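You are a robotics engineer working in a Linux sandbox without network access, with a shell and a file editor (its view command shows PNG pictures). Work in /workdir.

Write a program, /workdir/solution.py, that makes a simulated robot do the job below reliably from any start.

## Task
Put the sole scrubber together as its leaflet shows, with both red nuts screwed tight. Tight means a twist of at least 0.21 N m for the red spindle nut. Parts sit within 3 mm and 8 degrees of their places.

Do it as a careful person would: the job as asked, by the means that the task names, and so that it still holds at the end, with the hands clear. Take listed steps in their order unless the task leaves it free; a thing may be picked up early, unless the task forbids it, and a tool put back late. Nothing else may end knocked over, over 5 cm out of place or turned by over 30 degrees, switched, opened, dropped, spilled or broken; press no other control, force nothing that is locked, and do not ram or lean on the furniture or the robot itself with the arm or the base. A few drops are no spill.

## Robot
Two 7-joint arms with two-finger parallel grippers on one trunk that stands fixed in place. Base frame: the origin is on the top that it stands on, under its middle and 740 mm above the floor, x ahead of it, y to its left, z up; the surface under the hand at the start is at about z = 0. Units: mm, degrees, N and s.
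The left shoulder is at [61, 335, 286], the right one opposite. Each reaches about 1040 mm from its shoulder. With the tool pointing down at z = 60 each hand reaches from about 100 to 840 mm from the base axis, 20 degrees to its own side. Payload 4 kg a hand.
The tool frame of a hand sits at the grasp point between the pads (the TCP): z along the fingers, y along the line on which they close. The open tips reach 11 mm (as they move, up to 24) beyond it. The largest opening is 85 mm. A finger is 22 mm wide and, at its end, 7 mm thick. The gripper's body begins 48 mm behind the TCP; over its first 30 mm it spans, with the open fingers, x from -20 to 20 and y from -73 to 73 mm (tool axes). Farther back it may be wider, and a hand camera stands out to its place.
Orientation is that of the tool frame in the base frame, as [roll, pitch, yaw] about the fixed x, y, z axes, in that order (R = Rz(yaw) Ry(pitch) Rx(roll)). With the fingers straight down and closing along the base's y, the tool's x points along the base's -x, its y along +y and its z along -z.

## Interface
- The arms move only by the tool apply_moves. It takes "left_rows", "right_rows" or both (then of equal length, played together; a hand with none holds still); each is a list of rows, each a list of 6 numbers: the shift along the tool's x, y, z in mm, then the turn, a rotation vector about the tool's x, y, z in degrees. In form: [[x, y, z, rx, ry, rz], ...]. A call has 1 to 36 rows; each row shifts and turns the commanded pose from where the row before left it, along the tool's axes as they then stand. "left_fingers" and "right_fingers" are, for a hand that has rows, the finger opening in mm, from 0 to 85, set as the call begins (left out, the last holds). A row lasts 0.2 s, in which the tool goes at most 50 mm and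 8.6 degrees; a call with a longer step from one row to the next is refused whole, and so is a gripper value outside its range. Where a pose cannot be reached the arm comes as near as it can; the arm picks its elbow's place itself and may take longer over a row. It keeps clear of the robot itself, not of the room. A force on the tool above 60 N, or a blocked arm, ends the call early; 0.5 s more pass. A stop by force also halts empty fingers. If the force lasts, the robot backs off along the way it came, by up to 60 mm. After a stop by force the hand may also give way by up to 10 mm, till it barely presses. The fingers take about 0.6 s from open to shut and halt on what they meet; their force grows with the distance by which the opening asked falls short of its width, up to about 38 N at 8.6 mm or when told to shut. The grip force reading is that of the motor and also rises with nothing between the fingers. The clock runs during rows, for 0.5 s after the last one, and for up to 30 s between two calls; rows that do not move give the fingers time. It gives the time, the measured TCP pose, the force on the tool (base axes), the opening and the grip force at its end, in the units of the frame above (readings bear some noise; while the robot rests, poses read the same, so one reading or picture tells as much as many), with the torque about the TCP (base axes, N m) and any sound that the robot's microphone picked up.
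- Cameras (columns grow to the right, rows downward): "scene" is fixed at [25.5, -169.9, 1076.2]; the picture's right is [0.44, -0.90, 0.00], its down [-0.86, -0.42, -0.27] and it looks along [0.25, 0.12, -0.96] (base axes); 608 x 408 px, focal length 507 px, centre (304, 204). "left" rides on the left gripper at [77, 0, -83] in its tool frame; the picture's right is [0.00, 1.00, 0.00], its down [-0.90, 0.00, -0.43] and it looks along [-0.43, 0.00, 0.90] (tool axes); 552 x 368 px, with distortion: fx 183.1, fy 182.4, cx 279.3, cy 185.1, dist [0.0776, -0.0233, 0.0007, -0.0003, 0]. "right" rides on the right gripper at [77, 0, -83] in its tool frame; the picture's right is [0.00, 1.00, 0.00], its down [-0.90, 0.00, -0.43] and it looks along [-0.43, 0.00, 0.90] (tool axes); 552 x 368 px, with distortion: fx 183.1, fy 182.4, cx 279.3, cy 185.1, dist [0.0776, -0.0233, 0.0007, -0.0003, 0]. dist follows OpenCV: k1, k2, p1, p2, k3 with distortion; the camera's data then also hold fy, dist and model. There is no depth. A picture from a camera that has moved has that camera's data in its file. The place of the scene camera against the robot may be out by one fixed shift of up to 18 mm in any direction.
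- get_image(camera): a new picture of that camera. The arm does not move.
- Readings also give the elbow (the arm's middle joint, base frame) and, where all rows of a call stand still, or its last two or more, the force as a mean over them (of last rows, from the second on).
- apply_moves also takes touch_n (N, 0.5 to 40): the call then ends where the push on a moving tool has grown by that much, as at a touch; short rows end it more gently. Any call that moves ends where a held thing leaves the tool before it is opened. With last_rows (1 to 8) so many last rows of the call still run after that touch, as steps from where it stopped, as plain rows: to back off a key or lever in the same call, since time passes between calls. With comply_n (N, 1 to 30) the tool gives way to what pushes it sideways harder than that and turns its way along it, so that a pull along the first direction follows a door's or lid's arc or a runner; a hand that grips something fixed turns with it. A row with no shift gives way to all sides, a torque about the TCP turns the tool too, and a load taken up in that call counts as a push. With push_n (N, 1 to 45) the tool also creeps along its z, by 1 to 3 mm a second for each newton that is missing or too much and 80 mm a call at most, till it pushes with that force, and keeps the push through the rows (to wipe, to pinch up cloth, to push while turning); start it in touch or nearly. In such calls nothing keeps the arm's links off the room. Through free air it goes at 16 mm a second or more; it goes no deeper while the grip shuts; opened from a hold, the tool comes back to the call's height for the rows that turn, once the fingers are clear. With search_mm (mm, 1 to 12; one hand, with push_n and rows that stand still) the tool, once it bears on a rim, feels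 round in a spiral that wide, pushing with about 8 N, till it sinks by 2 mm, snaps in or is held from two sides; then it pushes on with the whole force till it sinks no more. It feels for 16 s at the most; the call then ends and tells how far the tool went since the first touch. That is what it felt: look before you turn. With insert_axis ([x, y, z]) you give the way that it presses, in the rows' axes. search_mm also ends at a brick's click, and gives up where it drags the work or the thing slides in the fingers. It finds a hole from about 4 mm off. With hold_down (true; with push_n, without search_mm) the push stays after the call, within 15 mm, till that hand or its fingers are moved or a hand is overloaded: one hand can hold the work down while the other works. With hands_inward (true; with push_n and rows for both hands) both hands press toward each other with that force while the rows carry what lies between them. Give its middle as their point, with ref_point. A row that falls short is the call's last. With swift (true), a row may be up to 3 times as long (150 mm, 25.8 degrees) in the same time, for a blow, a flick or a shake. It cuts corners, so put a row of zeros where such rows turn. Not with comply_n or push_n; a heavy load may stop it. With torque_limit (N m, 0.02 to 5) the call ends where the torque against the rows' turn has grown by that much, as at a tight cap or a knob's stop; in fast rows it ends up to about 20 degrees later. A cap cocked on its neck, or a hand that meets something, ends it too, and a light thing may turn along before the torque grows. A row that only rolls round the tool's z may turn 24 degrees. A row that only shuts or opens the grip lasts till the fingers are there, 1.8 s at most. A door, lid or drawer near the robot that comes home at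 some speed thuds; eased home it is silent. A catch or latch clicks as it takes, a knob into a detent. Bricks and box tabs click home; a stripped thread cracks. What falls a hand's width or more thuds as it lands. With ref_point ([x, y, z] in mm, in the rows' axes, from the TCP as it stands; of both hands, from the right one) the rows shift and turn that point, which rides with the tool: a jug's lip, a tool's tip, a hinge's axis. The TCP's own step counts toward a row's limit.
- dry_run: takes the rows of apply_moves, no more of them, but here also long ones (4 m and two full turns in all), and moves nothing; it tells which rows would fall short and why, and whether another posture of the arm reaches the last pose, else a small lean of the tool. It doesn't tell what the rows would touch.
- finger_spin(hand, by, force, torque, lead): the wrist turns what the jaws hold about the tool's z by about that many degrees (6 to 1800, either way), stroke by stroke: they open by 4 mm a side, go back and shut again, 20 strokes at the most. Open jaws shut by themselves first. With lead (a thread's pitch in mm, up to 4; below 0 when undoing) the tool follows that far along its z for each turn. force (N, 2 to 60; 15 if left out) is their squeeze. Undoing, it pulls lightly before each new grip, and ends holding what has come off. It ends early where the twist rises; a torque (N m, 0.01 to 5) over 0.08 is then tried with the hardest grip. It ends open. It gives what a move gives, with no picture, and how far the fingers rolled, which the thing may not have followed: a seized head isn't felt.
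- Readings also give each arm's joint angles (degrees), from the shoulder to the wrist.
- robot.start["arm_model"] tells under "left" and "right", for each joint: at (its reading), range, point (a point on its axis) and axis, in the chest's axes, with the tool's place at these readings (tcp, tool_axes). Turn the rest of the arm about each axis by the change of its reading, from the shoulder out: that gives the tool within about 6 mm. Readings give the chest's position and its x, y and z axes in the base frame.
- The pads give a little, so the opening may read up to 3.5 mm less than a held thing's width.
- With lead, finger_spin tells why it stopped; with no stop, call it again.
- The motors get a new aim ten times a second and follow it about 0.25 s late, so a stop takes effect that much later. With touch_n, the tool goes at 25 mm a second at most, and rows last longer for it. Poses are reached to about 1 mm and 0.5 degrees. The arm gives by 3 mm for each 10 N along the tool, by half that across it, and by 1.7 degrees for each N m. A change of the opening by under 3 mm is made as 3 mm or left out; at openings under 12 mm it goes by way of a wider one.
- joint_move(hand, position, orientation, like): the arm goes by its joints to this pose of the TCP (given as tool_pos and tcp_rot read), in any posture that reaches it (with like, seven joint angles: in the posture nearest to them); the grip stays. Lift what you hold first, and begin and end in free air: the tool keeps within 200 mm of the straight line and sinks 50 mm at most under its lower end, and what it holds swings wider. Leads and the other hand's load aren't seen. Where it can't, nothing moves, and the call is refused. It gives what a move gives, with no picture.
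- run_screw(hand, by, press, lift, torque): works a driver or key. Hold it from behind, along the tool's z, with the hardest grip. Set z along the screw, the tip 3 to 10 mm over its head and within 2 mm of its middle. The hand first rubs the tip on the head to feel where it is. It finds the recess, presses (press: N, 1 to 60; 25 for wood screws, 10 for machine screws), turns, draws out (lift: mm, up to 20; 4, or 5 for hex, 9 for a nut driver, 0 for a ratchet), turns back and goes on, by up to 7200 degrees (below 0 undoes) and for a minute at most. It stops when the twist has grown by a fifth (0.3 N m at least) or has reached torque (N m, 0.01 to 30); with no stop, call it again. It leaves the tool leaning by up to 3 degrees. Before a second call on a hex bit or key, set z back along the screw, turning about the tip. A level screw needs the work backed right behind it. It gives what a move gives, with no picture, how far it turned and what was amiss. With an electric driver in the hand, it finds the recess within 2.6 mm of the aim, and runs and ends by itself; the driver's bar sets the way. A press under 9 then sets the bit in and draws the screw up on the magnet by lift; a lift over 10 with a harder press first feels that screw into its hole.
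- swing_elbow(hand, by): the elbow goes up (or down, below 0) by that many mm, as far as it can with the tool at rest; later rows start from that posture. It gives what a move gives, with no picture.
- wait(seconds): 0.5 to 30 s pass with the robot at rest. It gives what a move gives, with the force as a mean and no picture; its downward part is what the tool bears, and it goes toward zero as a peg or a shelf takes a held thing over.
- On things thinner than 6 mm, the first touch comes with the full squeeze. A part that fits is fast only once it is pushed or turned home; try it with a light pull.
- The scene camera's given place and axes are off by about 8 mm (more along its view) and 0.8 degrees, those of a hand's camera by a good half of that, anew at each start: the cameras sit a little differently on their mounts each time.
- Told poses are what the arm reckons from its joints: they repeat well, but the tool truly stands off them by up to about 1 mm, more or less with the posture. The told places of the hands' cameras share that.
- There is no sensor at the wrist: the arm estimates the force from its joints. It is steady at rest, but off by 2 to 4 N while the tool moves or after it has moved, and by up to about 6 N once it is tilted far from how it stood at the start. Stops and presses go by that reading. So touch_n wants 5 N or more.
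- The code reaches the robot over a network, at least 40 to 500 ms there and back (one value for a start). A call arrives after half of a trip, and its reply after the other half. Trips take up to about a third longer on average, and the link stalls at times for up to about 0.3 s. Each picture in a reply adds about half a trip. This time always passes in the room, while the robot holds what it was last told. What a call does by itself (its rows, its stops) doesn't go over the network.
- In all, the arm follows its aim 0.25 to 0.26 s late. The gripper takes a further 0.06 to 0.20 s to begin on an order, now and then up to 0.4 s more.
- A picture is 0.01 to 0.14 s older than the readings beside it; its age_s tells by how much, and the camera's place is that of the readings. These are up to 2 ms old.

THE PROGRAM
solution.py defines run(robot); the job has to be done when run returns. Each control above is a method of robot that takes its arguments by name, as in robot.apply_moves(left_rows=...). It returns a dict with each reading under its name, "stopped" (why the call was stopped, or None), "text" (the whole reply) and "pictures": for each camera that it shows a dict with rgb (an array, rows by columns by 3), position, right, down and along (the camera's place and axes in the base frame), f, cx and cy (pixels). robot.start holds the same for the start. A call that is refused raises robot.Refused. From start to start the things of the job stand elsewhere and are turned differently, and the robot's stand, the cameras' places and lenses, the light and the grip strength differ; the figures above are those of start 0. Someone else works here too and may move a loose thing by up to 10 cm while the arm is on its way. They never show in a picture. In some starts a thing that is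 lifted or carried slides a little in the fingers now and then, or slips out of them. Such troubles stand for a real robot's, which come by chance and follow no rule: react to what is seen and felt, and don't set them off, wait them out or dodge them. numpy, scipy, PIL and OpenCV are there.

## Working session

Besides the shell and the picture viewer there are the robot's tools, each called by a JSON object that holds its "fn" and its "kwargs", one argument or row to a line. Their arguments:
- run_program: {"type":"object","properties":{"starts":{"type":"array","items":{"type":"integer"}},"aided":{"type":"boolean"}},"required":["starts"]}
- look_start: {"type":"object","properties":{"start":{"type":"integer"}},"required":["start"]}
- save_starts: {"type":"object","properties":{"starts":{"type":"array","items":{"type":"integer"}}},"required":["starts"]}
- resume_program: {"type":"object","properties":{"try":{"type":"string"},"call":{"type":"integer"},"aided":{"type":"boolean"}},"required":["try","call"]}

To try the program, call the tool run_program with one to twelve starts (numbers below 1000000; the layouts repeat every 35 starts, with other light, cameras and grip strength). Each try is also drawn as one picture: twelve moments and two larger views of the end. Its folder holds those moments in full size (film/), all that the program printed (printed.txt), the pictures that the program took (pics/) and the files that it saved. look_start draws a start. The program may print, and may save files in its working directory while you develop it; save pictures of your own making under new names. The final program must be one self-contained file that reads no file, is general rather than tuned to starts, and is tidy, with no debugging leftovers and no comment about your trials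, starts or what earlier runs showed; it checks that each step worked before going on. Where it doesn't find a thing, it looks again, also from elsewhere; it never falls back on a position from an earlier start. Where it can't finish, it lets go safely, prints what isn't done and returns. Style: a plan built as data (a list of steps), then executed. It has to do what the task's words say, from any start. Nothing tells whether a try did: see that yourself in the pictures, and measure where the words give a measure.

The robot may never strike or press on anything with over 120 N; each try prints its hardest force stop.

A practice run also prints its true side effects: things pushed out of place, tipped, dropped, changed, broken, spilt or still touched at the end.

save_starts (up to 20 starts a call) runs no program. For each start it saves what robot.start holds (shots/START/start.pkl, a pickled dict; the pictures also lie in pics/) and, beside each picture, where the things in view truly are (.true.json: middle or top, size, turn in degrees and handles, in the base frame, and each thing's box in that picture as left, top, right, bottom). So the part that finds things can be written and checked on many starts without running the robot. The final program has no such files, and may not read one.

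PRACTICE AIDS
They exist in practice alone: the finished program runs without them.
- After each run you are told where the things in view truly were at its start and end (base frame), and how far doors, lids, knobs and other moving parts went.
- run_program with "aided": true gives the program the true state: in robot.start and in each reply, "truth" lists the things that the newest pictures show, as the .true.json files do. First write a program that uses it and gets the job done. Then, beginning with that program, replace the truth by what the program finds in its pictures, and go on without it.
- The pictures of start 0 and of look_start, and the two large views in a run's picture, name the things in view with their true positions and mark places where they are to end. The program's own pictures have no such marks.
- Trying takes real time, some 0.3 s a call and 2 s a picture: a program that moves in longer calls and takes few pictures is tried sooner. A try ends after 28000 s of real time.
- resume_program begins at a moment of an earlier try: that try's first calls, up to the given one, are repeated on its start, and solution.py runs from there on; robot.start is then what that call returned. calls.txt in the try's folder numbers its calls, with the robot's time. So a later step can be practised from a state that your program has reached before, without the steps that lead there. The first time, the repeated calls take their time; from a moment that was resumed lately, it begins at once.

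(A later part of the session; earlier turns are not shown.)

{"fn": "run_program", "kwargs": {
  "starts": [0,3,5,6,9,12,15,16,8,39,49,48],
  "aided": true
}}

```text
start 0: the program ran to its end; ended at 1309 s after 407 calls; force stops 0; side effects: none; picture: runs/021_start0/film.png
truly, at the start (base frame, mm): black brush ring middle [160.0, -18.0, 9.0], turned 155.0 degrees; blue brush ring middle [486.0, 230.0, 9.0], turned -63.0 degrees; white brush ring middle [392.0, 217.0, 9.0], turned -172.0 degrees; flange middle [310.0, 187.0, 5.0], turned 133.0 degrees; flange middle [213.0, 321.0, 5.0], turned 146.0 degrees; splash guard middle [421.0, 327.0, 31.0], turned 48.0 degrees; black brush ring middle [375.0, -239.0, 9.0], turned 120.0 degrees; blue brush ring middle [399.0, -371.0, 9.0], turned -150.0 degrees; white brush ring middle [293.0, -33.0, 9.0], turned 20.0 degrees; flange middle [265.0, -346.0, 5.0], turned 140.0 degrees; flange middle [277.0, -210.0, 5.0], turned -52.0 degrees; splash guard middle [525.0, -307.0, 31.0], turned 119.0 degrees; flat sole brush middle [175.0, 174.0, 16.0], turned 141.0 degrees; red spindle nut middle [292.0, 264.0, 7.0], turned 159.0 degrees; red spindle nut middle [263.0, -132.0, 7.0], turned 14.0 degrees; scrubber leaflet middle [630.0, -35.0, 133.0], turned -90.0 degrees
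truly, at the end (base frame, mm): black brush ring middle [428.0, 60.0, 74.0], turned -1.0 degrees; blue brush ring middle [428.0, -100.0, 92.0], turned -90.0 degrees; white brush ring middle [428.0, 60.0, 110.0], turned 180.0 degrees; flange middle [428.0, -100.0, 123.0], turned 89.0 degrees; splash guard middle [428.0, -155.0, 81.0], turned -90.0 degrees; black brush ring middle [428.0, -100.0, 74.0], turned 0.0 degrees; blue brush ring middle [428.0, 59.0, 92.0], turned -90.0 degrees; white brush ring middle [428.0, -100.0, 110.0], turned 0.0 degrees; flange middle [428.0, 60.0, 123.0], turned -180.0 degrees; splash guard middle [429.0, 115.0, 81.0], turned -90.0 degrees; flat sole brush middle [427.0, -20.0, 66.0], turned 90.0 degrees; red spindle nut middle [428.0, -100.0, 135.0], turned 90.0 degrees; red spindle nut middle [428.0, 60.0, 135.0], turned 2.0 degrees
The sole scrubber is put together and both nuts are tight.

start 3: the program ran to its end; ended at 1795 s after 536 calls; force stops 0; side effects: none; picture: runs/021_start3/film.png
truly, at the start (base frame, mm): black brush ring middle [193.0, 122.0, 9.0], turned -175.0 degrees; blue brush ring middle [472.0, 205.0, 9.0], turned -176.0 degrees; white brush ring middle [475.0, 307.0, 9.0], turned 134.0 degrees; flange middle [272.0, -4.0, 5.0], turned -62.0 degrees; flange middle [383.0, 267.0, 5.0], turned -169.0 degrees; splash guard middle [271.0, 289.0, 31.0], turned 160.0 degrees; black brush ring middle [193.0, -370.0, 9.0], turned -159.0 degrees; blue brush ring middle [420.0, -365.0, 9.0], turned 15.0 degrees; white brush ring middle [244.0, -119.0, 9.0], turned 113.0 degrees; flange middle [174.0, -282.0, 5.0], turned 68.0 degrees; flange middle [485.0, -230.0, 5.0], turned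 86.0 degrees; splash guard middle [269.0, -224.0, 31.0], turned 80.0 degrees; flat sole brush middle [177.0, 12.0, 16.0], turned 25.0 degrees; red spindle nut middle [310.0, 143.0, 7.0], turned 49.0 degrees; red spindle nut middle [395.0, -291.0, 7.0], turned -98.0 degrees; scrubber leaflet middle [623.0, -36.0, 133.0], turned -90.0 degrees
truly, at the end (base frame, mm): black brush ring middle [428.0, 60.0, 74.0], turned 0.0 degrees; blue brush ring middle [428.0, -100.0, 92.0], turned -180.0 degrees; white brush ring middle [428.0, -100.0, 110.0], turned 89.0 degrees; splash guard middle [428.0, 115.0, 81.0], turned 90.0 degrees; black brush ring middle [428.0, -100.0, 74.0], turned -92.0 degrees; blue brush ring middle [428.0, 60.0, 92.0], turned 95.0 degrees; white brush ring middle [428.0, 60.0, 110.0], turned 180.0 degrees; flange middle [428.0, 60.0, 123.0], turned 0.0 degrees; flange middle [428.0, -100.0, 123.0], turned 0.0 degrees; splash guard middle [428.0, -155.0, 81.0], turned 90.0 degrees; flat sole brush middle [428.0, -20.0, 66.0], turned 90.0 degrees; red spindle nut middle [428.0, -100.0, 135.0], turned 15.0 degrees; red spindle nut middle [428.0, 60.0, 135.0], turned -101.0 degrees
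Stopped, as the nut does not come tight on its stack. Not done: [('tighten', 'nut', 1)]

start 5: the program ran to its end; ended at 688 s after 258 calls; force stops 0; side effects: none; picture: runs/021_start5/film.png
truly, at the start (base frame, mm): black brush ring middle [182.0, 241.0, 9.0], turned -170.0 degrees; blue brush ring middle [484.0, 227.0, 9.0], turned -71.0 degrees; white brush ring middle [596.0, 267.0, 9.0], turned 70.0 degrees; flange middle [297.0, 103.0, 5.0], turned -16.0 degrees; flange middle [203.0, 149.0, 5.0], turned 117.0 degrees; splash guard middle [356.0, 211.0, 31.0], turned 108.0 degrees; black brush ring middle [424.0, -215.0, 9.0], turned 10.0 degrees; blue brush ring middle [508.0, -404.0, 9.0], turned 42.0 degrees; white brush ring middle [335.0, -290.0, 9.0], turned 76.0 degrees; flange middle [226.0, -175.0, 5.0], turned -141.0 degrees; flange middle [438.0, -310.0, 5.0], turned -155.0 degrees; splash guard middle [146.0, -182.0, 31.0], turned 180.0 degrees; flat sole brush middle [245.0, -46.0, 16.0], turned -95.0 degrees; red spindle nut middle [281.0, 271.0, 7.0], turned -44.0 degrees; red spindle nut middle [406.0, -417.0, 7.0], turned 176.0 degrees; worn stud middle [360.0, 420.0, 133.0], turned -90.0 degrees
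truly, at the end (base frame, mm): black brush ring middle [182.0, 241.0, 9.0], turned -170.0 degrees; blue brush ring middle [484.0, 227.0, 9.0], turned -71.0 degrees; white brush ring middle [596.0, 267.0, 9.0], turned 70.0 degrees; flange middle [428.0, 60.0, 61.0], turned 0.0 degrees; flange middle [203.0, 149.0, 5.0], turned 117.0 degrees; splash guard middle [356.0, 211.0, 31.0], turned 108.0 degrees; black brush ring middle [424.0, -215.0, 9.0], turned 10.0 degrees; blue brush ring middle [508.0, -404.0, 9.0], turned 42.0 degrees; white brush ring middle [335.0, -290.0, 9.0], turned 76.0 degrees; flange middle [428.0, -100.0, 61.0], turned -91.0 degrees; flange middle [438.0, -310.0, 5.0], turned -155.0 degrees; splash guard middle [146.0, -182.0, 31.0], turned 180.0 degrees; flat sole brush middle [266.0, -55.0, 16.0], turned -91.0 degrees; red spindle nut middle [281.0, 271.0, 7.0], turned -44.0 degrees; red spindle nut middle [406.0, -417.0, 7.0], turned 176.0 degrees
Stopped, as the tool did not arrive: stopped in row 4 (right hand): the arm was blocked (upper arm on something outside); the commanded pose is now the measured one. Not done: [('mount', 'brush', 0), ('mount', 'black ring', -1), ('mount', 'black ring', 1), ('mount', 'blue ring', -1), ('mount', 'blue ring', 1), ('mount', 'white ring', -1), ('mount', 'white ring', 1), ('mount', 'flange', -1), ('mount', 'flange', 1), ('mount', 'guard', -1), ('mount', 'guard', 1), ('mount', 'nut', -1), ('tighten', 'nut', -1), ('mount', 'nut', 1), ('tighten', 'nut', 1)]

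start 6: the program ran to its end; ended at 1769 s after 460 calls; force stops 0; side effects: none; picture: runs/021_start6/film.png
truly, at the start (base frame, mm): black brush ring middle [142.0, 200.0, 9.0], turned 9.0 degrees; blue brush ring middle [451.0, 253.0, 9.0], turned 77.0 degrees; white brush ring middle [551.0, 278.0, 9.0], turned 104.0 degrees; flange middle [194.0, 89.0, 5.0], turned -67.0 degrees; flange middle [245.0, 160.0, 5.0], turned -104.0 degrees; splash guard middle [334.0, 235.0, 31.0], turned 149.0 degrees; black brush ring middle [257.0, -247.0, 9.0], turned -36.0 degrees; blue brush ring middle [383.0, -416.0, 9.0], turned -48.0 degrees; white brush ring middle [537.0, -329.0, 9.0], turned -17.0 degrees; flange middle [287.0, -44.0, 5.0], turned 81.0 degrees; flange middle [357.0, -309.0, 5.0], turned 57.0 degrees; splash guard middle [158.0, -187.0, 31.0], turned -136.0 degrees; flat sole brush middle [189.0, -12.0, 16.0], turned -19.0 degrees; red spindle nut middle [280.0, 45.0, 7.0], turned 165.0 degrees; red spindle nut middle [449.0, -220.0, 7.0], turned 104.0 degrees; worn stud middle [360.0, 420.0, 133.0], turned -90.0 degrees
truly, at the end (base frame, mm): black brush ring middle [428.0, -100.0, 74.0], turned 1.0 degrees; blue brush ring middle [428.0, -100.0, 92.0], turned -1.0 degrees; white brush ring middle [428.0, 60.0, 110.0], turned 178.0 degrees; splash guard middle [428.0, 114.0, 81.0], turned 90.0 degrees; black brush ring middle [428.0, 60.0, 74.0], turned -1.0 degrees; blue brush ring middle [428.0, 60.0, 92.0], turned -1.0 degrees; white brush ring middle [428.0, -100.0, 110.0], turned 1.0 degrees; flange middle [428.0, 60.0, 123.0], turned -91.0 degrees; flange middle [428.0, -100.0, 123.0], turned 90.0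 degrees; splash guard middle [427.0, -155.0, 81.0], turned -90.0 degrees; flat sole brush middle [428.0, -20.0, 66.0], turned -90.0 degrees; red spindle nut middle [428.0, -100.0, 135.0], turned 106.0 degrees; red spindle nut middle [428.0, 60.0, 135.0], turned 148.0 degrees
The sole scrubber is put together and both nuts are tight.

start 9: the program ran to its end; ended at 1612 s after 541 calls; force stops 0; side effects: none; picture: runs/021_start9/film.png
truly, at the start (base frame, mm): black brush ring middle [394.0, 141.0, 9.0], turned 82.0 degrees; blue brush ring middle [484.0, 136.0, 9.0], turned -87.0 degrees; white brush ring middle [562.0, 233.0, 9.0], turned -51.0 degrees; flange middle [421.0, 235.0, 5.0], turned -116.0 degrees; flange middle [186.0, 232.0, 5.0], turned -59.0 degrees; splash guard middle [311.0, 245.0, 31.0], turned -165.0 degrees; black brush ring middle [265.0, -339.0, 9.0], turned 180.0 degrees; blue brush ring middle [583.0, -354.0, 9.0], turned -125.0 degrees; white brush ring middle [252.0, -145.0, 9.0], turned -109.0 degrees; flange middle [166.0, -144.0, 5.0], turned 93.0 degrees; flange middle [315.0, -415.0, 5.0], turned 160.0 degrees; splash guard middle [107.0, -210.0, 31.0], turned -80.0 degrees; flat sole brush middle [261.0, 31.0, 16.0], turned 95.0 degrees; red spindle nut middle [250.0, 160.0, 7.0], turned -98.0 degrees; red spindle nut middle [450.0, -431.0, 7.0], turned -86.0 degrees; worn stud middle [360.0, 370.0, 133.0], turned -90.0 degrees
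truly, at the end (base frame, mm): black brush ring middle [428.0, -150.0, 74.0], turned 90.0 degrees; blue brush ring middle [428.0, 10.0, 92.0], turned -90.0 degrees; white brush ring middle [428.0, 10.0, 110.0], turned 178.0 degrees; flange middle [428.0, -150.0, 123.0], turned -91.0 degrees; splash guard middle [428.0, -205.0, 81.0], turned 90.0 degrees; black brush ring middle [428.0, 10.0, 74.0], turned -180.0 degrees; blue brush ring middle [428.0, -151.0, 92.0], turned -90.0 degrees; white brush ring middle [428.0, -150.0, 110.0], turned -90.0 degrees; flange middle [428.0, 10.0, 123.0], turned -177.0 degrees; splash guard middle [429.0, 65.0, 81.0], turned -90.0 degrees; flat sole brush middle [428.0, -70.0, 66.0], turned 90.0 degrees; red spindle nut middle [428.0, 10.0, 135.0], turned -81.0 degrees; red spindle nut middle [428.0, -150.0, 135.0], turned -94.0 degrees
The sole scrubber is put together and both nuts are tight.

start 12: the program ran to its end; ended at 1366 s after 438 calls; force stops 0; side effects: none; picture: runs/021_start12/film.png
truly, at the start (base frame, mm): black brush ring middle [226.0, 199.0, 9.0], turned -111.0 degrees; blue brush ring middle [440.0, 254.0, 9.0], turned 66.0 degrees; white brush ring middle [550.0, 274.0, 9.0], turned -60.0 degrees; flange middle [198.0, 285.0, 5.0], turned -174.0 degrees; flange middle [296.0, 102.0, 5.0], turned -160.0 degrees; splash guard middle [366.0, 263.0, 31.0], turned -9.0 degrees; black brush ring middle [322.0, -376.0, 9.0], turned 72.0 degrees; blue brush ring middle [512.0, -415.0, 9.0], turned -48.0 degrees; white brush ring middle [156.0, -115.0, 9.0], turned 15.0 degrees; flange middle [285.0, -7.0, 5.0], turned -92.0 degrees; flange middle [155.0, -29.0, 5.0],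 turned 119.0 degrees; splash guard middle [274.0, -263.0, 31.0], turned -163.0 degrees; flat sole brush middle [406.0, -261.0, 16.0], turned -120.0 degrees; red spindle nut middle [391.0, 164.0, 7.0], turned 140.0 degrees; red spindle nut middle [546.0, -295.0, 7.0], turned -133.0 degrees; worn stud middle [412.0, 420.0, 133.0], turned -90.0 degrees
truly, at the end (base frame, mm): black brush ring middle [428.0, 59.0, 74.0], turned 0.0 degrees; blue brush ring middle [428.0, 60.0, 92.0], turned 1.0 degrees; white brush ring middle [428.0, 60.0, 110.0], turned 0.0 degrees; flange middle [428.0, 60.0, 123.0], turned -179.0 degrees; flange middle [428.0, -100.0, 123.0], turned -180.0 degrees; splash guard middle [428.0, -155.0, 81.0], turned 90.0 degrees; black brush ring middle [428.0, -100.0, 74.0], turned 89.0 degrees; blue brush ring middle [428.0, -100.0, 92.0], turned -90.0 degrees; white brush ring middle [428.0, -100.0, 110.0], turned 89.0 degrees; splash guard middle [429.0, 115.0, 81.0], turned -90.0 degrees; flat sole brush middle [428.0, -20.0, 66.0], turned -90.0 degrees; red spindle nut middle [428.0, 60.0, 135.0], turned -106.0 degrees; red spindle nut middle [428.0, -100.0, 135.0], turned -36.0 degrees
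The sole scrubber is put together and both nuts are tight.

start 15: the program ran to its end; ended at 1681 s after 422 calls; force stops 0; side effects: none; picture: runs/021_start15/film.png
truly, at the start (base frame, mm): black brush ring middle [207.0, 237.0, 9.0], turned -81.0 degrees; blue brush ring middle [459.0, 210.0, 9.0], turned -150.0 degrees; white brush ring middle [463.0, 371.0, 9.0], turned -141.0 degrees; flange middle [259.0, 13.0, 5.0], turned -16.0 degrees; flange middle [362.0, 177.0, 5.0], turned 26.0 degrees; splash guard middle [190.0, 111.0, 31.0], turned -46.0 degrees; black brush ring middle [478.0, -205.0, 9.0], turned -105.0 degrees; blue brush ring middle [213.0, -336.0, 9.0], turned 40.0 degrees; white brush ring middle [284.0, -217.0, 9.0], turned 39.0 degrees; flange middle [572.0, -325.0, 5.0], turned -27.0 degrees; flange middle [201.0, -236.0, 5.0], turned -123.0 degrees; splash guard middle [393.0, -397.0, 31.0], turned 112.0 degrees; flat sole brush middle [216.0, -98.0, 16.0], turned 124.0 degrees; red spindle nut middle [325.0, -1.0, 7.0], turned -67.0 degrees; red spindle nut middle [398.0, -257.0, 7.0], turned 140.0 degrees; scrubber leaflet middle [632.0, -20.0, 133.0], turned -90.0 degrees
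truly, at the end (base frame, mm): black brush ring middle [428.0, 60.0, 74.0], turned -90.0 degrees; blue brush ring middle [428.0, -100.0, 92.0], turned 179.0 degrees; white brush ring middle [428.0, 60.0, 110.0], turned -91.0 degrees; flange middle [428.0, 60.0, 123.0], turned -1.0 degrees; splash guard middle [428.0, -155.0, 81.0], turned -90.0 degrees; black brush ring middle [428.0, -100.0, 74.0], turned -180.0 degrees; blue brush ring middle [428.0, 59.0, 92.0], turned 90.0 degrees; white brush ring middle [428.0, -100.0, 110.0], turned 90.0 degrees; flange middle [428.0, -100.0, 123.0], turned 0.0 degrees; flange middle [428.0, -100.0, 60.0], turned -89.0 degrees; splash guard middle [428.0, 115.0, 81.0], turned 90.0 degrees; flat sole brush middle [428.0, -20.0, 66.0], turned -90.0 degrees; red spindle nut middle [428.0, -100.0, 135.0], turned -66.0 degrees; red spindle nut middle [428.0, 60.0, 135.0], turned 128.0 degrees
The sole scrubber is put together and both nuts are tight.

start 16: the program ran to its end; ended at 1334 s after 418 calls; force stops 0; side effects: none; picture: runs/021_start16/film.png
truly, at the start (base frame, mm): black brush ring middle [455.0, 231.0, 9.0], turned -91.0 degrees; blue brush ring middle [280.0, 115.0, 9.0], turned -70.0 degrees; white brush ring middle [426.0, 318.0, 9.0], turned 163.0 degrees; flange middle [125.0, -88.0, 5.0], turned 167.0 degrees; flange middle [159.0, 121.0, 5.0], turned 11.0 degrees; splash guard middle [276.0, 293.0, 31.0], turned -33.0 degrees; black brush ring middle [530.0, -266.0, 9.0], turned -121.0 degrees; blue brush ring middle [470.0, -362.0, 9.0], turned -59.0 degrees; white brush ring middle [222.0, -90.0, 9.0], turned 100.0 degrees; flange middle [259.0, 17.0, 5.0], turned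 -166.0 degrees; flange middle [389.0, -328.0, 5.0], turned 49.0 degrees; splash guard middle [119.0, -160.0, 31.0], turned -74.0 degrees; flat sole brush middle [353.0, -230.0, 16.0], turned -132.0 degrees; red spindle nut middle [348.0, 287.0, 7.0], turned 128.0 degrees; red spindle nut middle [203.0, -191.0, 7.0], turned -23.0 degrees; scrubber leaflet middle [623.0, 8.0, 133.0], turned -93.0 degrees
truly, at the end (base frame, mm): black brush ring middle [428.0, -50.0, 74.0], turned -90.0 degrees; blue brush ring middle [428.0, 110.0, 92.0], turned 179.0 degrees; white brush ring middle [429.0, 110.0, 110.0], turned 90.0 degrees; flange middle [428.0, -50.0, 123.0], turned 0.0 degrees; splash guard middle [429.0, -105.0, 81.0], turned -90.0 degrees; black brush ring middle [428.0, 109.0, 74.0], turned 0.0 degrees; blue brush ring middle [428.0, -50.0, 92.0], turned -90.0 degrees; white brush ring middle [428.0, -50.0, 110.0], turned 90.0 degrees; flange middle [428.0, 110.0, 123.0], turned 90.0 degrees; splash guard middle [429.0, 165.0, 81.0], turned 90.0 degrees; flat sole brush middle [428.0, 30.0, 66.0], turned -90.0 degrees; red spindle nut middle [428.0, -50.0, 135.0], turned 62.0 degrees; red spindle nut middle [428.0, 110.0, 135.0], turned -26.0 degrees
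The sole scrubber is put together and both nuts are tight.

start 8: the program ran to its end; ended at 1748 s after 540 calls; force stops 0; side effects: none; picture: runs/021_start8/film.png
truly, at the start (base frame, mm): black brush ring middle [281.0, 151.0, 9.0], turned -160.0 degrees; blue brush ring middle [417.0, 260.0, 9.0], turned -51.0 degrees; white brush ring middle [142.0, 73.0, 9.0], turned -106.0 degrees; flange middle [194.0, -247.0, 5.0], turned 165.0 degrees; flange middle [205.0, -173.0, 5.0], turned 116.0 degrees; splash guard middle [424.0, 76.0, 31.0], turned 61.0 degrees; black brush ring middle [423.0, -408.0, 9.0], turned -23.0 degrees; blue brush ring middle [183.0, -350.0, 9.0], turned -55.0 degrees; white brush ring middle [527.0, -447.0, 9.0], turned -40.0 degrees; flange middle [276.0, -324.0, 5.0], turned 137.0 degrees; flange middle [85.0, -484.0, 5.0], turned -160.0 degrees; splash guard middle [306.0, -432.0, 31.0], turned -7.0 degrees; flat sole brush middle [199.0, -57.0, 16.0], turned -26.0 degrees; red spindle nut middle [311.0, 53.0, 7.0], turned -170.0 degrees; scrubber leaflet middle [582.0, -170.0, 133.0], turned -90.0 degrees; worn stud middle [362.0, 270.0, 133.0], turned -90.0 degrees
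truly, at the end (base frame, mm): black brush ring middle [378.0, -250.0, 74.0], turned 90.0 degrees; blue brush ring middle [378.0, -90.0, 92.0], turned -90.0 degrees; white brush ring middle [378.0, -90.0, 110.0], turned 180.0 degrees; splash guard middle [378.0, -305.0, 81.0], turned 90.0 degrees; black brush ring middle [378.0, -90.0, 74.0], turned 0.0 degrees; blue brush ring middle [378.0, -250.0, 92.0], turned 0.0 degrees; white brush ring middle [378.0, -250.0, 110.0], turned 0.0 degrees; flange middle [378.0, -250.0, 123.0], turned 90.0 degrees; flange middle [378.0, -90.0, 123.0], turned -91.0 degrees; splash guard middle [378.0, -35.0, 81.0], turned -90.0 degrees; flat sole brush middle [378.0, -170.0, 66.0], turned 90.0 degrees; red spindle nut middle [378.0, -250.0, 135.0], turned 99.0 degrees; red spindle nut middle [378.0, -90.0, 135.0], turned 86.0 degrees
The sole scrubber is put together and both nuts are tight.

start 39: the program ran to its end; ended at 1901 s after 506 calls; force stops 0; side effects: none; picture: runs/021_start39/film.png
truly, at the start (base frame, mm): black brush ring middle [135.0, 185.0, 9.0], turned 12.0 degrees; blue brush ring middle [456.0, 372.0, 9.0], turned 5.0 degrees; white brush ring middle [244.0, 78.0, 9.0], turned 165.0 degrees; flange middle [308.0, 277.0, 5.0], turned -149.0 degrees; flange middle [507.0, 249.0, 5.0], turned -102.0 degrees; splash guard middle [113.0, 14.0, 31.0], turned -82.0 degrees; black brush ring middle [538.0, -295.0, 9.0], turned 47.0 degrees; blue brush ring middle [295.0, -215.0, 9.0], turned 122.0 degrees; white brush ring middle [479.0, -401.0, 9.0], turned -27.0 degrees; flange middle [305.0, -358.0, 5.0], turned -25.0 degrees; flange middle [171.0, -213.0, 5.0], turned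 42.0 degrees; splash guard middle [299.0, -107.0, 31.0], turned 106.0 degrees; flat sole brush middle [209.0, -91.0, 16.0], turned 2.0 degrees; red spindle nut middle [164.0, 60.0, 7.0], turned -179.0 degrees; red spindle nut middle [181.0, -326.0, 7.0], turned -130.0 degrees; scrubber leaflet middle [631.0, -2.0, 133.0], turned -90.0 degrees
truly, at the end (base frame, mm): black brush ring middle [428.0, 60.0, 74.0], turned 0.0 degrees; blue brush ring middle [428.0, 60.0, 92.0], turned -90.0 degrees; white brush ring middle [428.0, -100.0, 110.0], turned 90.0 degrees; flange middle [428.0, -100.0, 123.0], turned 177.0 degrees; splash guard middle [429.0, 115.0, 81.0], turned -90.0 degrees; black brush ring middle [428.0, -100.0, 74.0], turned 90.0 degrees; blue brush ring middle [428.0, -100.0, 92.0], turned 180.0 degrees; white brush ring middle [428.0, 60.0, 110.0], turned 4.0 degrees; flange middle [428.0, 59.0, 123.0], turned -90.0 degrees; splash guard middle [428.0, -156.0, 81.0], turned 90.0 degrees; flat sole brush middle [428.0, -21.0, 66.0], turned 90.0 degrees; red spindle nut middle [428.0, -100.0, 135.0], turned -33.0 degrees; red spindle nut middle [428.0, 60.0, 135.0], turned 169.0 degrees
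The sole scrubber is put together and both nuts are tight.

start 49: the program ran to its end; ended at 1542 s after 448 calls; force stops 0; side effects: none; picture: runs/021_start49/film.png
truly, at the start (base frame, mm): black brush ring middle [274.0, -55.0, 9.0], turned 91.0 degrees; blue brush ring middle [466.0, 212.0, 9.0], turned -60.0 degrees; white brush ring middle [410.0, 298.0, 9.0], turned 170.0 degrees; flange middle [162.0, 170.0, 5.0], turned -154.0 degrees; flange middle [186.0, 265.0, 5.0], turned 133.0 degrees; splash guard middle [348.0, 174.0, 31.0], turned -153.0 degrees; black brush ring middle [391.0, -401.0, 9.0], turned -125.0 degrees; blue brush ring middle [442.0, -302.0, 9.0], turned -1.0 degrees; white brush ring middle [290.0, -141.0, 9.0], turned -83.0 degrees; flange middle [169.0, -23.0, 5.0], turned -111.0 degrees; flange middle [217.0, -374.0, 5.0], turned -4.0 degrees; splash guard middle [323.0, -233.0, 31.0], turned -171.0 degrees; flat sole brush middle [140.0, -149.0, 16.0], turned -153.0 degrees; red spindle nut middle [263.0, 32.0, 7.0], turned -40.0 degrees; red spindle nut middle [191.0, -240.0, 7.0], turned -54.0 degrees; scrubber leaflet middle [634.0, 1.0, 133.0], turned -90.0 degrees
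truly, at the end (base frame, mm): black brush ring middle [428.0, -100.0, 74.0], turned 89.0 degrees; blue brush ring middle [428.0, 59.0, 92.0], turned 0.0 degrees; white brush ring middle [428.0, 60.0, 110.0], turned -89.0 degrees; flange middle [428.0, -100.0, 123.0], turned 90.0 degrees; splash guard middle [428.0, -155.0, 81.0], turned -90.0 degrees; black brush ring middle [428.0, 60.0, 74.0], turned -90.0 degrees; blue brush ring middle [428.0, -101.0, 92.0], turned 0.0 degrees; white brush ring middle [428.0, -100.0, 110.0], turned -90.0 degrees; flange middle [428.0, 59.0, 123.0], turned -1.0 degrees; splash guard middle [428.0, 115.0, 81.0], turned -90.0 degrees; flat sole brush middle [428.0, -21.0, 66.0], turned -90.0 degrees; red spindle nut middle [428.0, 60.0, 135.0], turned -72.0 degrees; red spindle nut middle [428.0, -100.0, 135.0], turned -61.0 degrees
The sole scrubber is put together and both nuts are tight.

start 48: the program ran to its end; ended at 1814 s after 604 calls; force stops 0; side effects: none; picture: runs/021_start48/film.png
truly, at the start (base frame, mm): black brush ring middle [350.0, 289.0, 9.0], turned 81.0 degrees; blue brush ring middle [565.0, 309.0, 9.0], turned 158.0 degrees; white brush ring middle [400.0, 395.0, 9.0], turned 102.0 degrees; flange middle [293.0, 363.0, 5.0], turned -27.0 degrees; flange middle [273.0, 266.0, 5.0], turned 90.0 degrees; splash guard middle [449.0, 259.0, 31.0], turned 6.0 degrees; black brush ring middle [452.0, -183.0, 9.0], turned -108.0 degrees; blue brush ring middle [461.0, -336.0, 9.0], turned 68.0 degrees; white brush ring middle [278.0, -236.0, 9.0], turned -40.0 degrees; flange middle [372.0, -205.0, 5.0], turned -166.0 degrees; flange middle [218.0, -123.0, 5.0], turned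 168.0 degrees; splash guard middle [235.0, -6.0, 31.0], turned 116.0 degrees; flat sole brush middle [258.0, 145.0, 16.0], turned 68.0 degrees; red spindle nut middle [159.0, 331.0, 7.0], turned 143.0 degrees; red spindle nut middle [195.0, -217.0, 7.0], turned -123.0 degrees; scrubber leaflet middle [626.0, -15.0, 133.0], turned -90.0 degrees
truly, at the end (base frame, mm): black brush ring middle [428.0, 110.0, 74.0], turned 89.0 degrees; blue brush ring middle [428.0, 110.0, 92.0], turned -180.0 degrees; white brush ring middle [428.0, 110.0, 110.0], turned 179.0 degrees; flange middle [428.0, 110.0, 124.0], turned -90.0 degrees; flange middle [428.0, -50.0, 123.0], turned 89.0 degrees; splash guard middle [428.0, -105.0, 81.0], turned 90.0 degrees; black brush ring middle [428.0, -50.0, 74.0], turned -90.0 degrees; blue brush ring middle [428.0, -50.0, 92.0], turned 89.0 degrees; white brush ring middle [428.0, -51.0, 110.0], turned 0.0 degrees; splash guard middle [428.0, 165.0, 81.0], turned 90.0 degrees; flat sole brush middle [428.0, 30.0, 66.0], turned 90.0 degrees; red spindle nut middle [159.0, 331.0, 7.0], turned 143.0 degrees; red spindle nut middle [428.0, -50.0, 135.0], turned 40.0 degrees
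Stopped, as the nut does not come tight on its stack. Not done: [('tighten', 'nut', -1), ('mount', 'nut', 1), ('tighten', 'nut', 1)]
```

```bash
cd /workdir; for s in 0 3 5 6 9 12 15 16 8 39 49 48; do echo "--- $s"; grep -E '!!|search|found|set_down|changed|REFUSED|blocked|thud|in: calls ([4-9]|[1-9][0-9])|missing \[.+\] ' runs/021_start$s/log.txt | cut -c1-230 | head -24; done
```

```text
--- 0
  in: calls 7 foot 49.9 seat [428.39 -20.08  50.  ] 0 truth ([427.0, -20.0, 66.0], 90.0, 0)
--- 3
!! #133 t=334.8 SETBACK in pick: the black ring was not seen where it lay
#135 search black ring [193.55 120.34   0.  ]
#149  found (array([157.23, 182.21,   9.  ]), array([0., 0., 1.]), array([ 0.09, -1.  ,  0.  ])) truth ([158.0, 183.0, 9.0], -175.0, 0)
  in: calls 7 foot 50.2 seat [428.43 113.21  50.  ] 0 truth ([428.0, 115.0, 81.0], 90.0, 0)
!! #407 t=1195.6 SETBACK in tighten: the nut does not come tight on its stack
!! #443 t=1533.9 SETBACK in tighten: the nut does not come tight on its stack
!! #456 t=1624.5 SETBACK in tighten: the nut does not come tight on its stack
!! #469 t=1652.8 SETBACK in tighten: the nut does not come tight on its stack
!! #482 t=1679.9 SETBACK in tighten: the nut does not come tight on its stack
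!! #495 t=1706.8 SETBACK in tighten: the nut does not come tight on its stack
!! #508 t=1733.9 SETBACK in tighten: the nut does not come tight on its stack
!! #521 t=1761.3 SETBACK in tighten: the nut does not come tight on its stack
!! #534 t=1788.2 SETBACK in tighten: the nut does not come tight on its stack
--- 5
!! #114 t=262.4 SETBACK in pick: the brush was not seen where it lay
#116 search brush [244.89 -46.41   0.  ]
#140  found (array([266.57, -98.21,  26.82]), array([-0.07,  0.36,  0.93]), array([ 1.  , -0.06, -0.07])) truth ([266.0, -96.0, 16.0], -94.0, 0)
!! #153 t=375.6 SETBACK in take: the fingers did not close well on the brush
#156 search brush [261.98 -93.93  11.93]
#175  found (array([266.23, -81.44,  23.93]), array([ 0.01, -0.33,  0.94]), array([-1.  ,  0.02,  0.01])) truth ([266.0, -80.0, 16.0], -91.0, 0)
!! #184 t=460.2 SETBACK in take: the fingers did not close well on the brush
#187 search brush [269.69 -77.23   8.83]
#207  found (array([265.85, -69.95,  25.53]), array([0.04, 0.35, 0.94]), array([ 0.99, -0.1 ,  0.04])) truth ([266.0, -68.0, 16.0], -95.0, 0)
!! #217 t=564.8 SETBACK in take: the fingers did not close well on the brush
!! #218 t=567.0 SETBACK in recover: the tool did not arrive: it fell short
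#220 search brush [262.49 -65.09  10.53]
#239  found (array([266.45, -56.49,  26.14]), array([-0.07,  0.31,  0.95]), array([ 1.  , -0.02, -0.07])) truth ([266.0, -55.0, 16.0], -91.0, 0)
!! #250 t=667.0 SETBACK in pick: the tool did not arrive: it fell short
#251 t=668.5 apply_moves STOP stopped in row 5 (right hand): the arm was blocked (upper arm on something outside); the commanded pose is now the measured one ['the right upper arm leant on something, up to 64 N']
!! #251 t=668.5 SETBACK in recover: the tool did not arrive: stopped in row 5 (right hand): the arm was blocked (upper arm on something outside); the commanded pose is now the measured one
#252 t=669.8 apply_moves STOP stopped in row 4 (right hand): the arm was blocked (upper arm on something outside); the commanded pose is now the measured one ['the right upper arm leant on something, up to 70 N']
!! #252 t=669.8 SETBACK in recover: the tool did not arrive: stopped in row 4 (right hand): the arm was blocked (upper arm on something outside); the commanded pose is now the measured one
#253 t=671.2 apply_moves STOP stopped in row 3 (right hand): the arm was blocked (upper arm on something outside); the commanded pose is now the measured one ['the right upper arm leant on something, up to 65 N']
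!! #253 t=671.2 SETBACK in recover: the tool did not arrive: stopped in row 3 (right hand): the arm was blocked (upper arm on something outside); the commanded pose is now the measured one
--- 6
!! #70 t=158.1 SETBACK in take: the fingers did not close well on the flange
#73 search flange [286.42 -43.71   0.  ]
#96  found (array([ 237.32, -125.32,   12.08]), array([-0.4 ,  0.  ,  0.92]), array([-0.64,  0.66, -0.4 ])) truth ([236.0, -124.0, 5.0], 83.0, 0)
#310 set_down
!! #438 t=1604.4 SETBACK in tighten: the nut does not come tight on its stack
!! #451 t=1682.6 SETBACK in tighten: the nut does not come tight on its stack
--- 9
  in: calls 15 foot 119.4 seat [428.2    9.32 119.  ] 0 truth ([428.0, 10.0, 124.0], -177.0, 0)
!! #338 t=738.5 SETBACK in insert: the part does not go into its seat
#339 set_down
  in: calls 7 foot 52.0 seat [ 428.06 -205.15   50.  ] 0 truth ([428.0, -205.0, 81.0], 90.0, 0)
#435 t=1144.7 joint_move STOP stopped (right hand): the held thing left the tool; the commanded pose is now the measured one ['heard: thud, thud']
!! #435 t=1144.7 SETBACK in travel: the nut has slipped out of the fingers
#435 search nut [252.18 159.48 178.39]
#459  found (array([326.35, 227.91,   7.53]), array([-0.04,  0.  , -1.  ]), array([ 0.93,  0.36, -0.04])) truth ([326.0, 228.0, 7.0], -39.0, 180)
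#474 set_down
#500 set_down
--- 12
!! #128 t=292.4 SETBACK in pick: the black ring was not seen where it lay
#130 search black ring [226.77 198.6    0.  ]
#144  found (array([273.41, 175.66,   9.  ]), array([0., 0., 1.]), array([0.35, 0.94, 0.  ])) truth ([273.0, 175.0, 9.0], -111.0, 0)
  in: calls 7 foot 74.5 seat [ 428.51 -100.24   65.  ] 0 truth ([428.0, -100.0, 74.0], 89.0, 0)
  in: calls 5 foot 50.1 seat [ 428.67 -154.32   50.  ] -180 truth ([428.0, -155.0, 81.0], 90.0, 0)
  in: calls 9 foot 50.2 seat [428.48 115.68  50.  ] -180 truth ([429.0, 115.0, 81.0], -90.0, 0)
  in: calls 19 foot 135.5 seat [428.83  59.76 135.  ] 150 truth ([428.0, 60.0, 142.0], -72.0, 0)
--- 15
!! #189 t=425.8 SETBACK in pick: the blue ring was not seen where it lay
#191 search blue ring [ 212.42 -336.04    0.  ]
#206  found (array([ 206.92, -416.55,    9.  ]), array([0., 0., 1.]), array([ 0.68, -0.73,  0.  ])) truth ([207.0, -417.0, 9.0], 43.0, 0)
  in: calls 7 foot 50.2 seat [ 427.93 -154.9    50.  ] 0 truth ([428.0, -155.0, 81.0], -90.0, 0)
!! #413 t=1571.5 SETBACK in tighten: the nut does not come tight on its stack
--- 16
!! #169 t=402.7 SETBACK in pick: the blue ring was not seen where it lay
#171 search blue ring [280.69 115.58   0.  ]
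#184  found (array([255.43, 159.79,   9.  ]), array([0., 0., 1.]), array([-0.4 ,  0.92,  0.  ])) truth ([256.0, 159.0, 9.0], -67.0, 0)
  in: calls 5 foot 50.1 seat [428.38 164.81  50.  ] 180 truth ([429.0, 165.0, 81.0], 90.0, 0)
--- 8
  in: calls 13 foot 76.6 seat [ 378.96 -250.02   65.  ] -90 truth ([378.0, -250.0, 74.0], 90.0, 0)
  in: calls 25 foot 49.6 seat [ 379.07 -305.02   50.  ] -180 truth ([378.0, -305.0, 81.0], 90.0, 0)
#360 t=867.3 joint_move STOP stopped (right hand): the held thing left the tool; the commanded pose is now the measured one ['heard: thud']
!! #360 t=867.3 SETBACK in travel: the guard has slipped out of the fingers
#360 search guard [ 303.84 -431.59  215.43]
#379  found (array([ 364.13, -440.1 ,    7.64]), array([-0.01,  0.99, -0.15]), array([ 0.13,  0.99, -0.01])) truth ([364.0, -440.0, 7.0], 173.0, 99)
!! #391 t=965.7 SETBACK in pick: the guard has slipped out of the fingers
#391 search guard [ 366.38 -437.3    63.17]
#410  found (array([ 367.07, -440.89,    7.45]), array([ 0.  , -0.99, -0.16]), array([-0.14, -0.99,  0.  ])) truth ([367.0, -440.0, 7.0], 172.0, 99)
#422 set_down
#442 set_down
  in: calls 11 foot 50.1 seat [378.51 -35.03  50.  ] -180 truth ([378.0, -35.0, 81.0], -90.0, 0)
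--- 39
  in: calls 13 foot 118.4 seat [ 427.85 -100.66  119.  ] 0 truth ([428.0, -100.0, 124.0], 178.0, 0)
!! #282 t=723.5 SETBACK in pick: the flange was not seen where it lay
#284 search flange [ 304.69 -358.73    0.  ]
#307  found (array([ 365.02, -376.18,   11.98]), array([-0.39,  0.  ,  0.92]), array([-0.81, -0.44, -0.39])) truth ([364.0, -377.0, 5.0], -18.0, 0)
#318 set_down
!! #339 t=886.8 SETBACK in pick: the flange has slipped out of the fingers
#339 search flange [ 353.08 -358.59   61.17]
#360  found (array([ 352.07, -358.58,   12.24]), array([-0.41,  0.  ,  0.91]), array([-0.23, -0.89, -0.41])) truth ([352.0, -360.0, 5.0], -65.0, 0)
#371 set_down
  in: calls 7 foot 49.9 seat [ 427.84 -155.66   50.  ] 0 truth ([428.0, -156.0, 81.0], 90.0, 0)
--- 49
!! #204 t=520.3 SETBACK in pick: the tool did not arrive: stopped in row 11 (left hand): the force on the tool changed by as much as was asked; the commanded pose now lies on the row's line, as far along as the tool got
!! #210 t=535.1 SETBACK in pick: the blue ring was not seen where it lay
#210 search blue ring [465.66 211.17   0.  ]
#220  found (array([512.84, 258.32,   9.  ]), array([0., 0., 1.]), array([0.87, 0.49, 0.  ])) truth ([513.0, 259.0, 9.0], -61.0, 0)
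  in: calls 25 foot 50.0 seat [ 427.47 -155.46   50.  ] 180 truth ([428.0, -155.0, 81.0], -90.0, 0)
  in: calls 5 foot 49.7 seat [428.2  114.54  50.  ] 180 truth ([428.0, 115.0, 81.0], -90.0, 0)
--- 48
#295 t=647.2 joint_move STOP stopped (right hand): the held thing left the tool; the commanded pose is now the measured one ['heard: thud']
!! #295 t=647.2 SETBACK in travel: the guard has slipped out of the fingers
#295 search guard [234.4   -5.36 214.92]
#316  found (array([287.28, -99.36,   9.  ]), array([-0.01,  0.98, -0.19]), array([ 0.8 , -0.6 , -0.01])) truth ([287.0, -99.0, 7.0], -127.0, 99)
  in: calls 5 foot 50.2 seat [ 427.7  -105.61   50.  ] 180 truth ([428.0, -105.0, 81.0], 90.0, 0)
!! #339 NOT ON SEAT guard 1
#361 set_down
#383 set_down
!! #423 t=990.2 SETBACK in pick: the nut has slipped out of the fingers
#423 search nut [ 194.28 -217.27   62.74]
#452  found (array([ 195.25, -222.13,    9.7 ]), array([-0.3 , -0.  ,  0.95]), array([ 0.64, -0.71, -0.3 ])) truth ([196.0, -222.0, 7.0], -124.0, 0)
#468 set_down
!! #511 t=1629.5 SETBACK in tighten: the nut does not come tight on its stack
!! #524 t=1657.8 SETBACK in tighten: the nut does not come tight on its stack
!! #537 t=1682.6 SETBACK in tighten: the nut does not come tight on its stack
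!! #550 t=1707.5 SETBACK in tighten: the nut does not come tight on its stack
!! #563 t=1732.3 SETBACK in tighten: the nut does not come tight on its stack
!! #576 t=1757.5 SETBACK in tighten: the nut does not come tight on its stack
!! #589 t=1782.5 SETBACK in tighten: the nut does not come tight on its stack
!! #602 t=1807.8 SETBACK in tighten: the nut does not come tight on its stack
```

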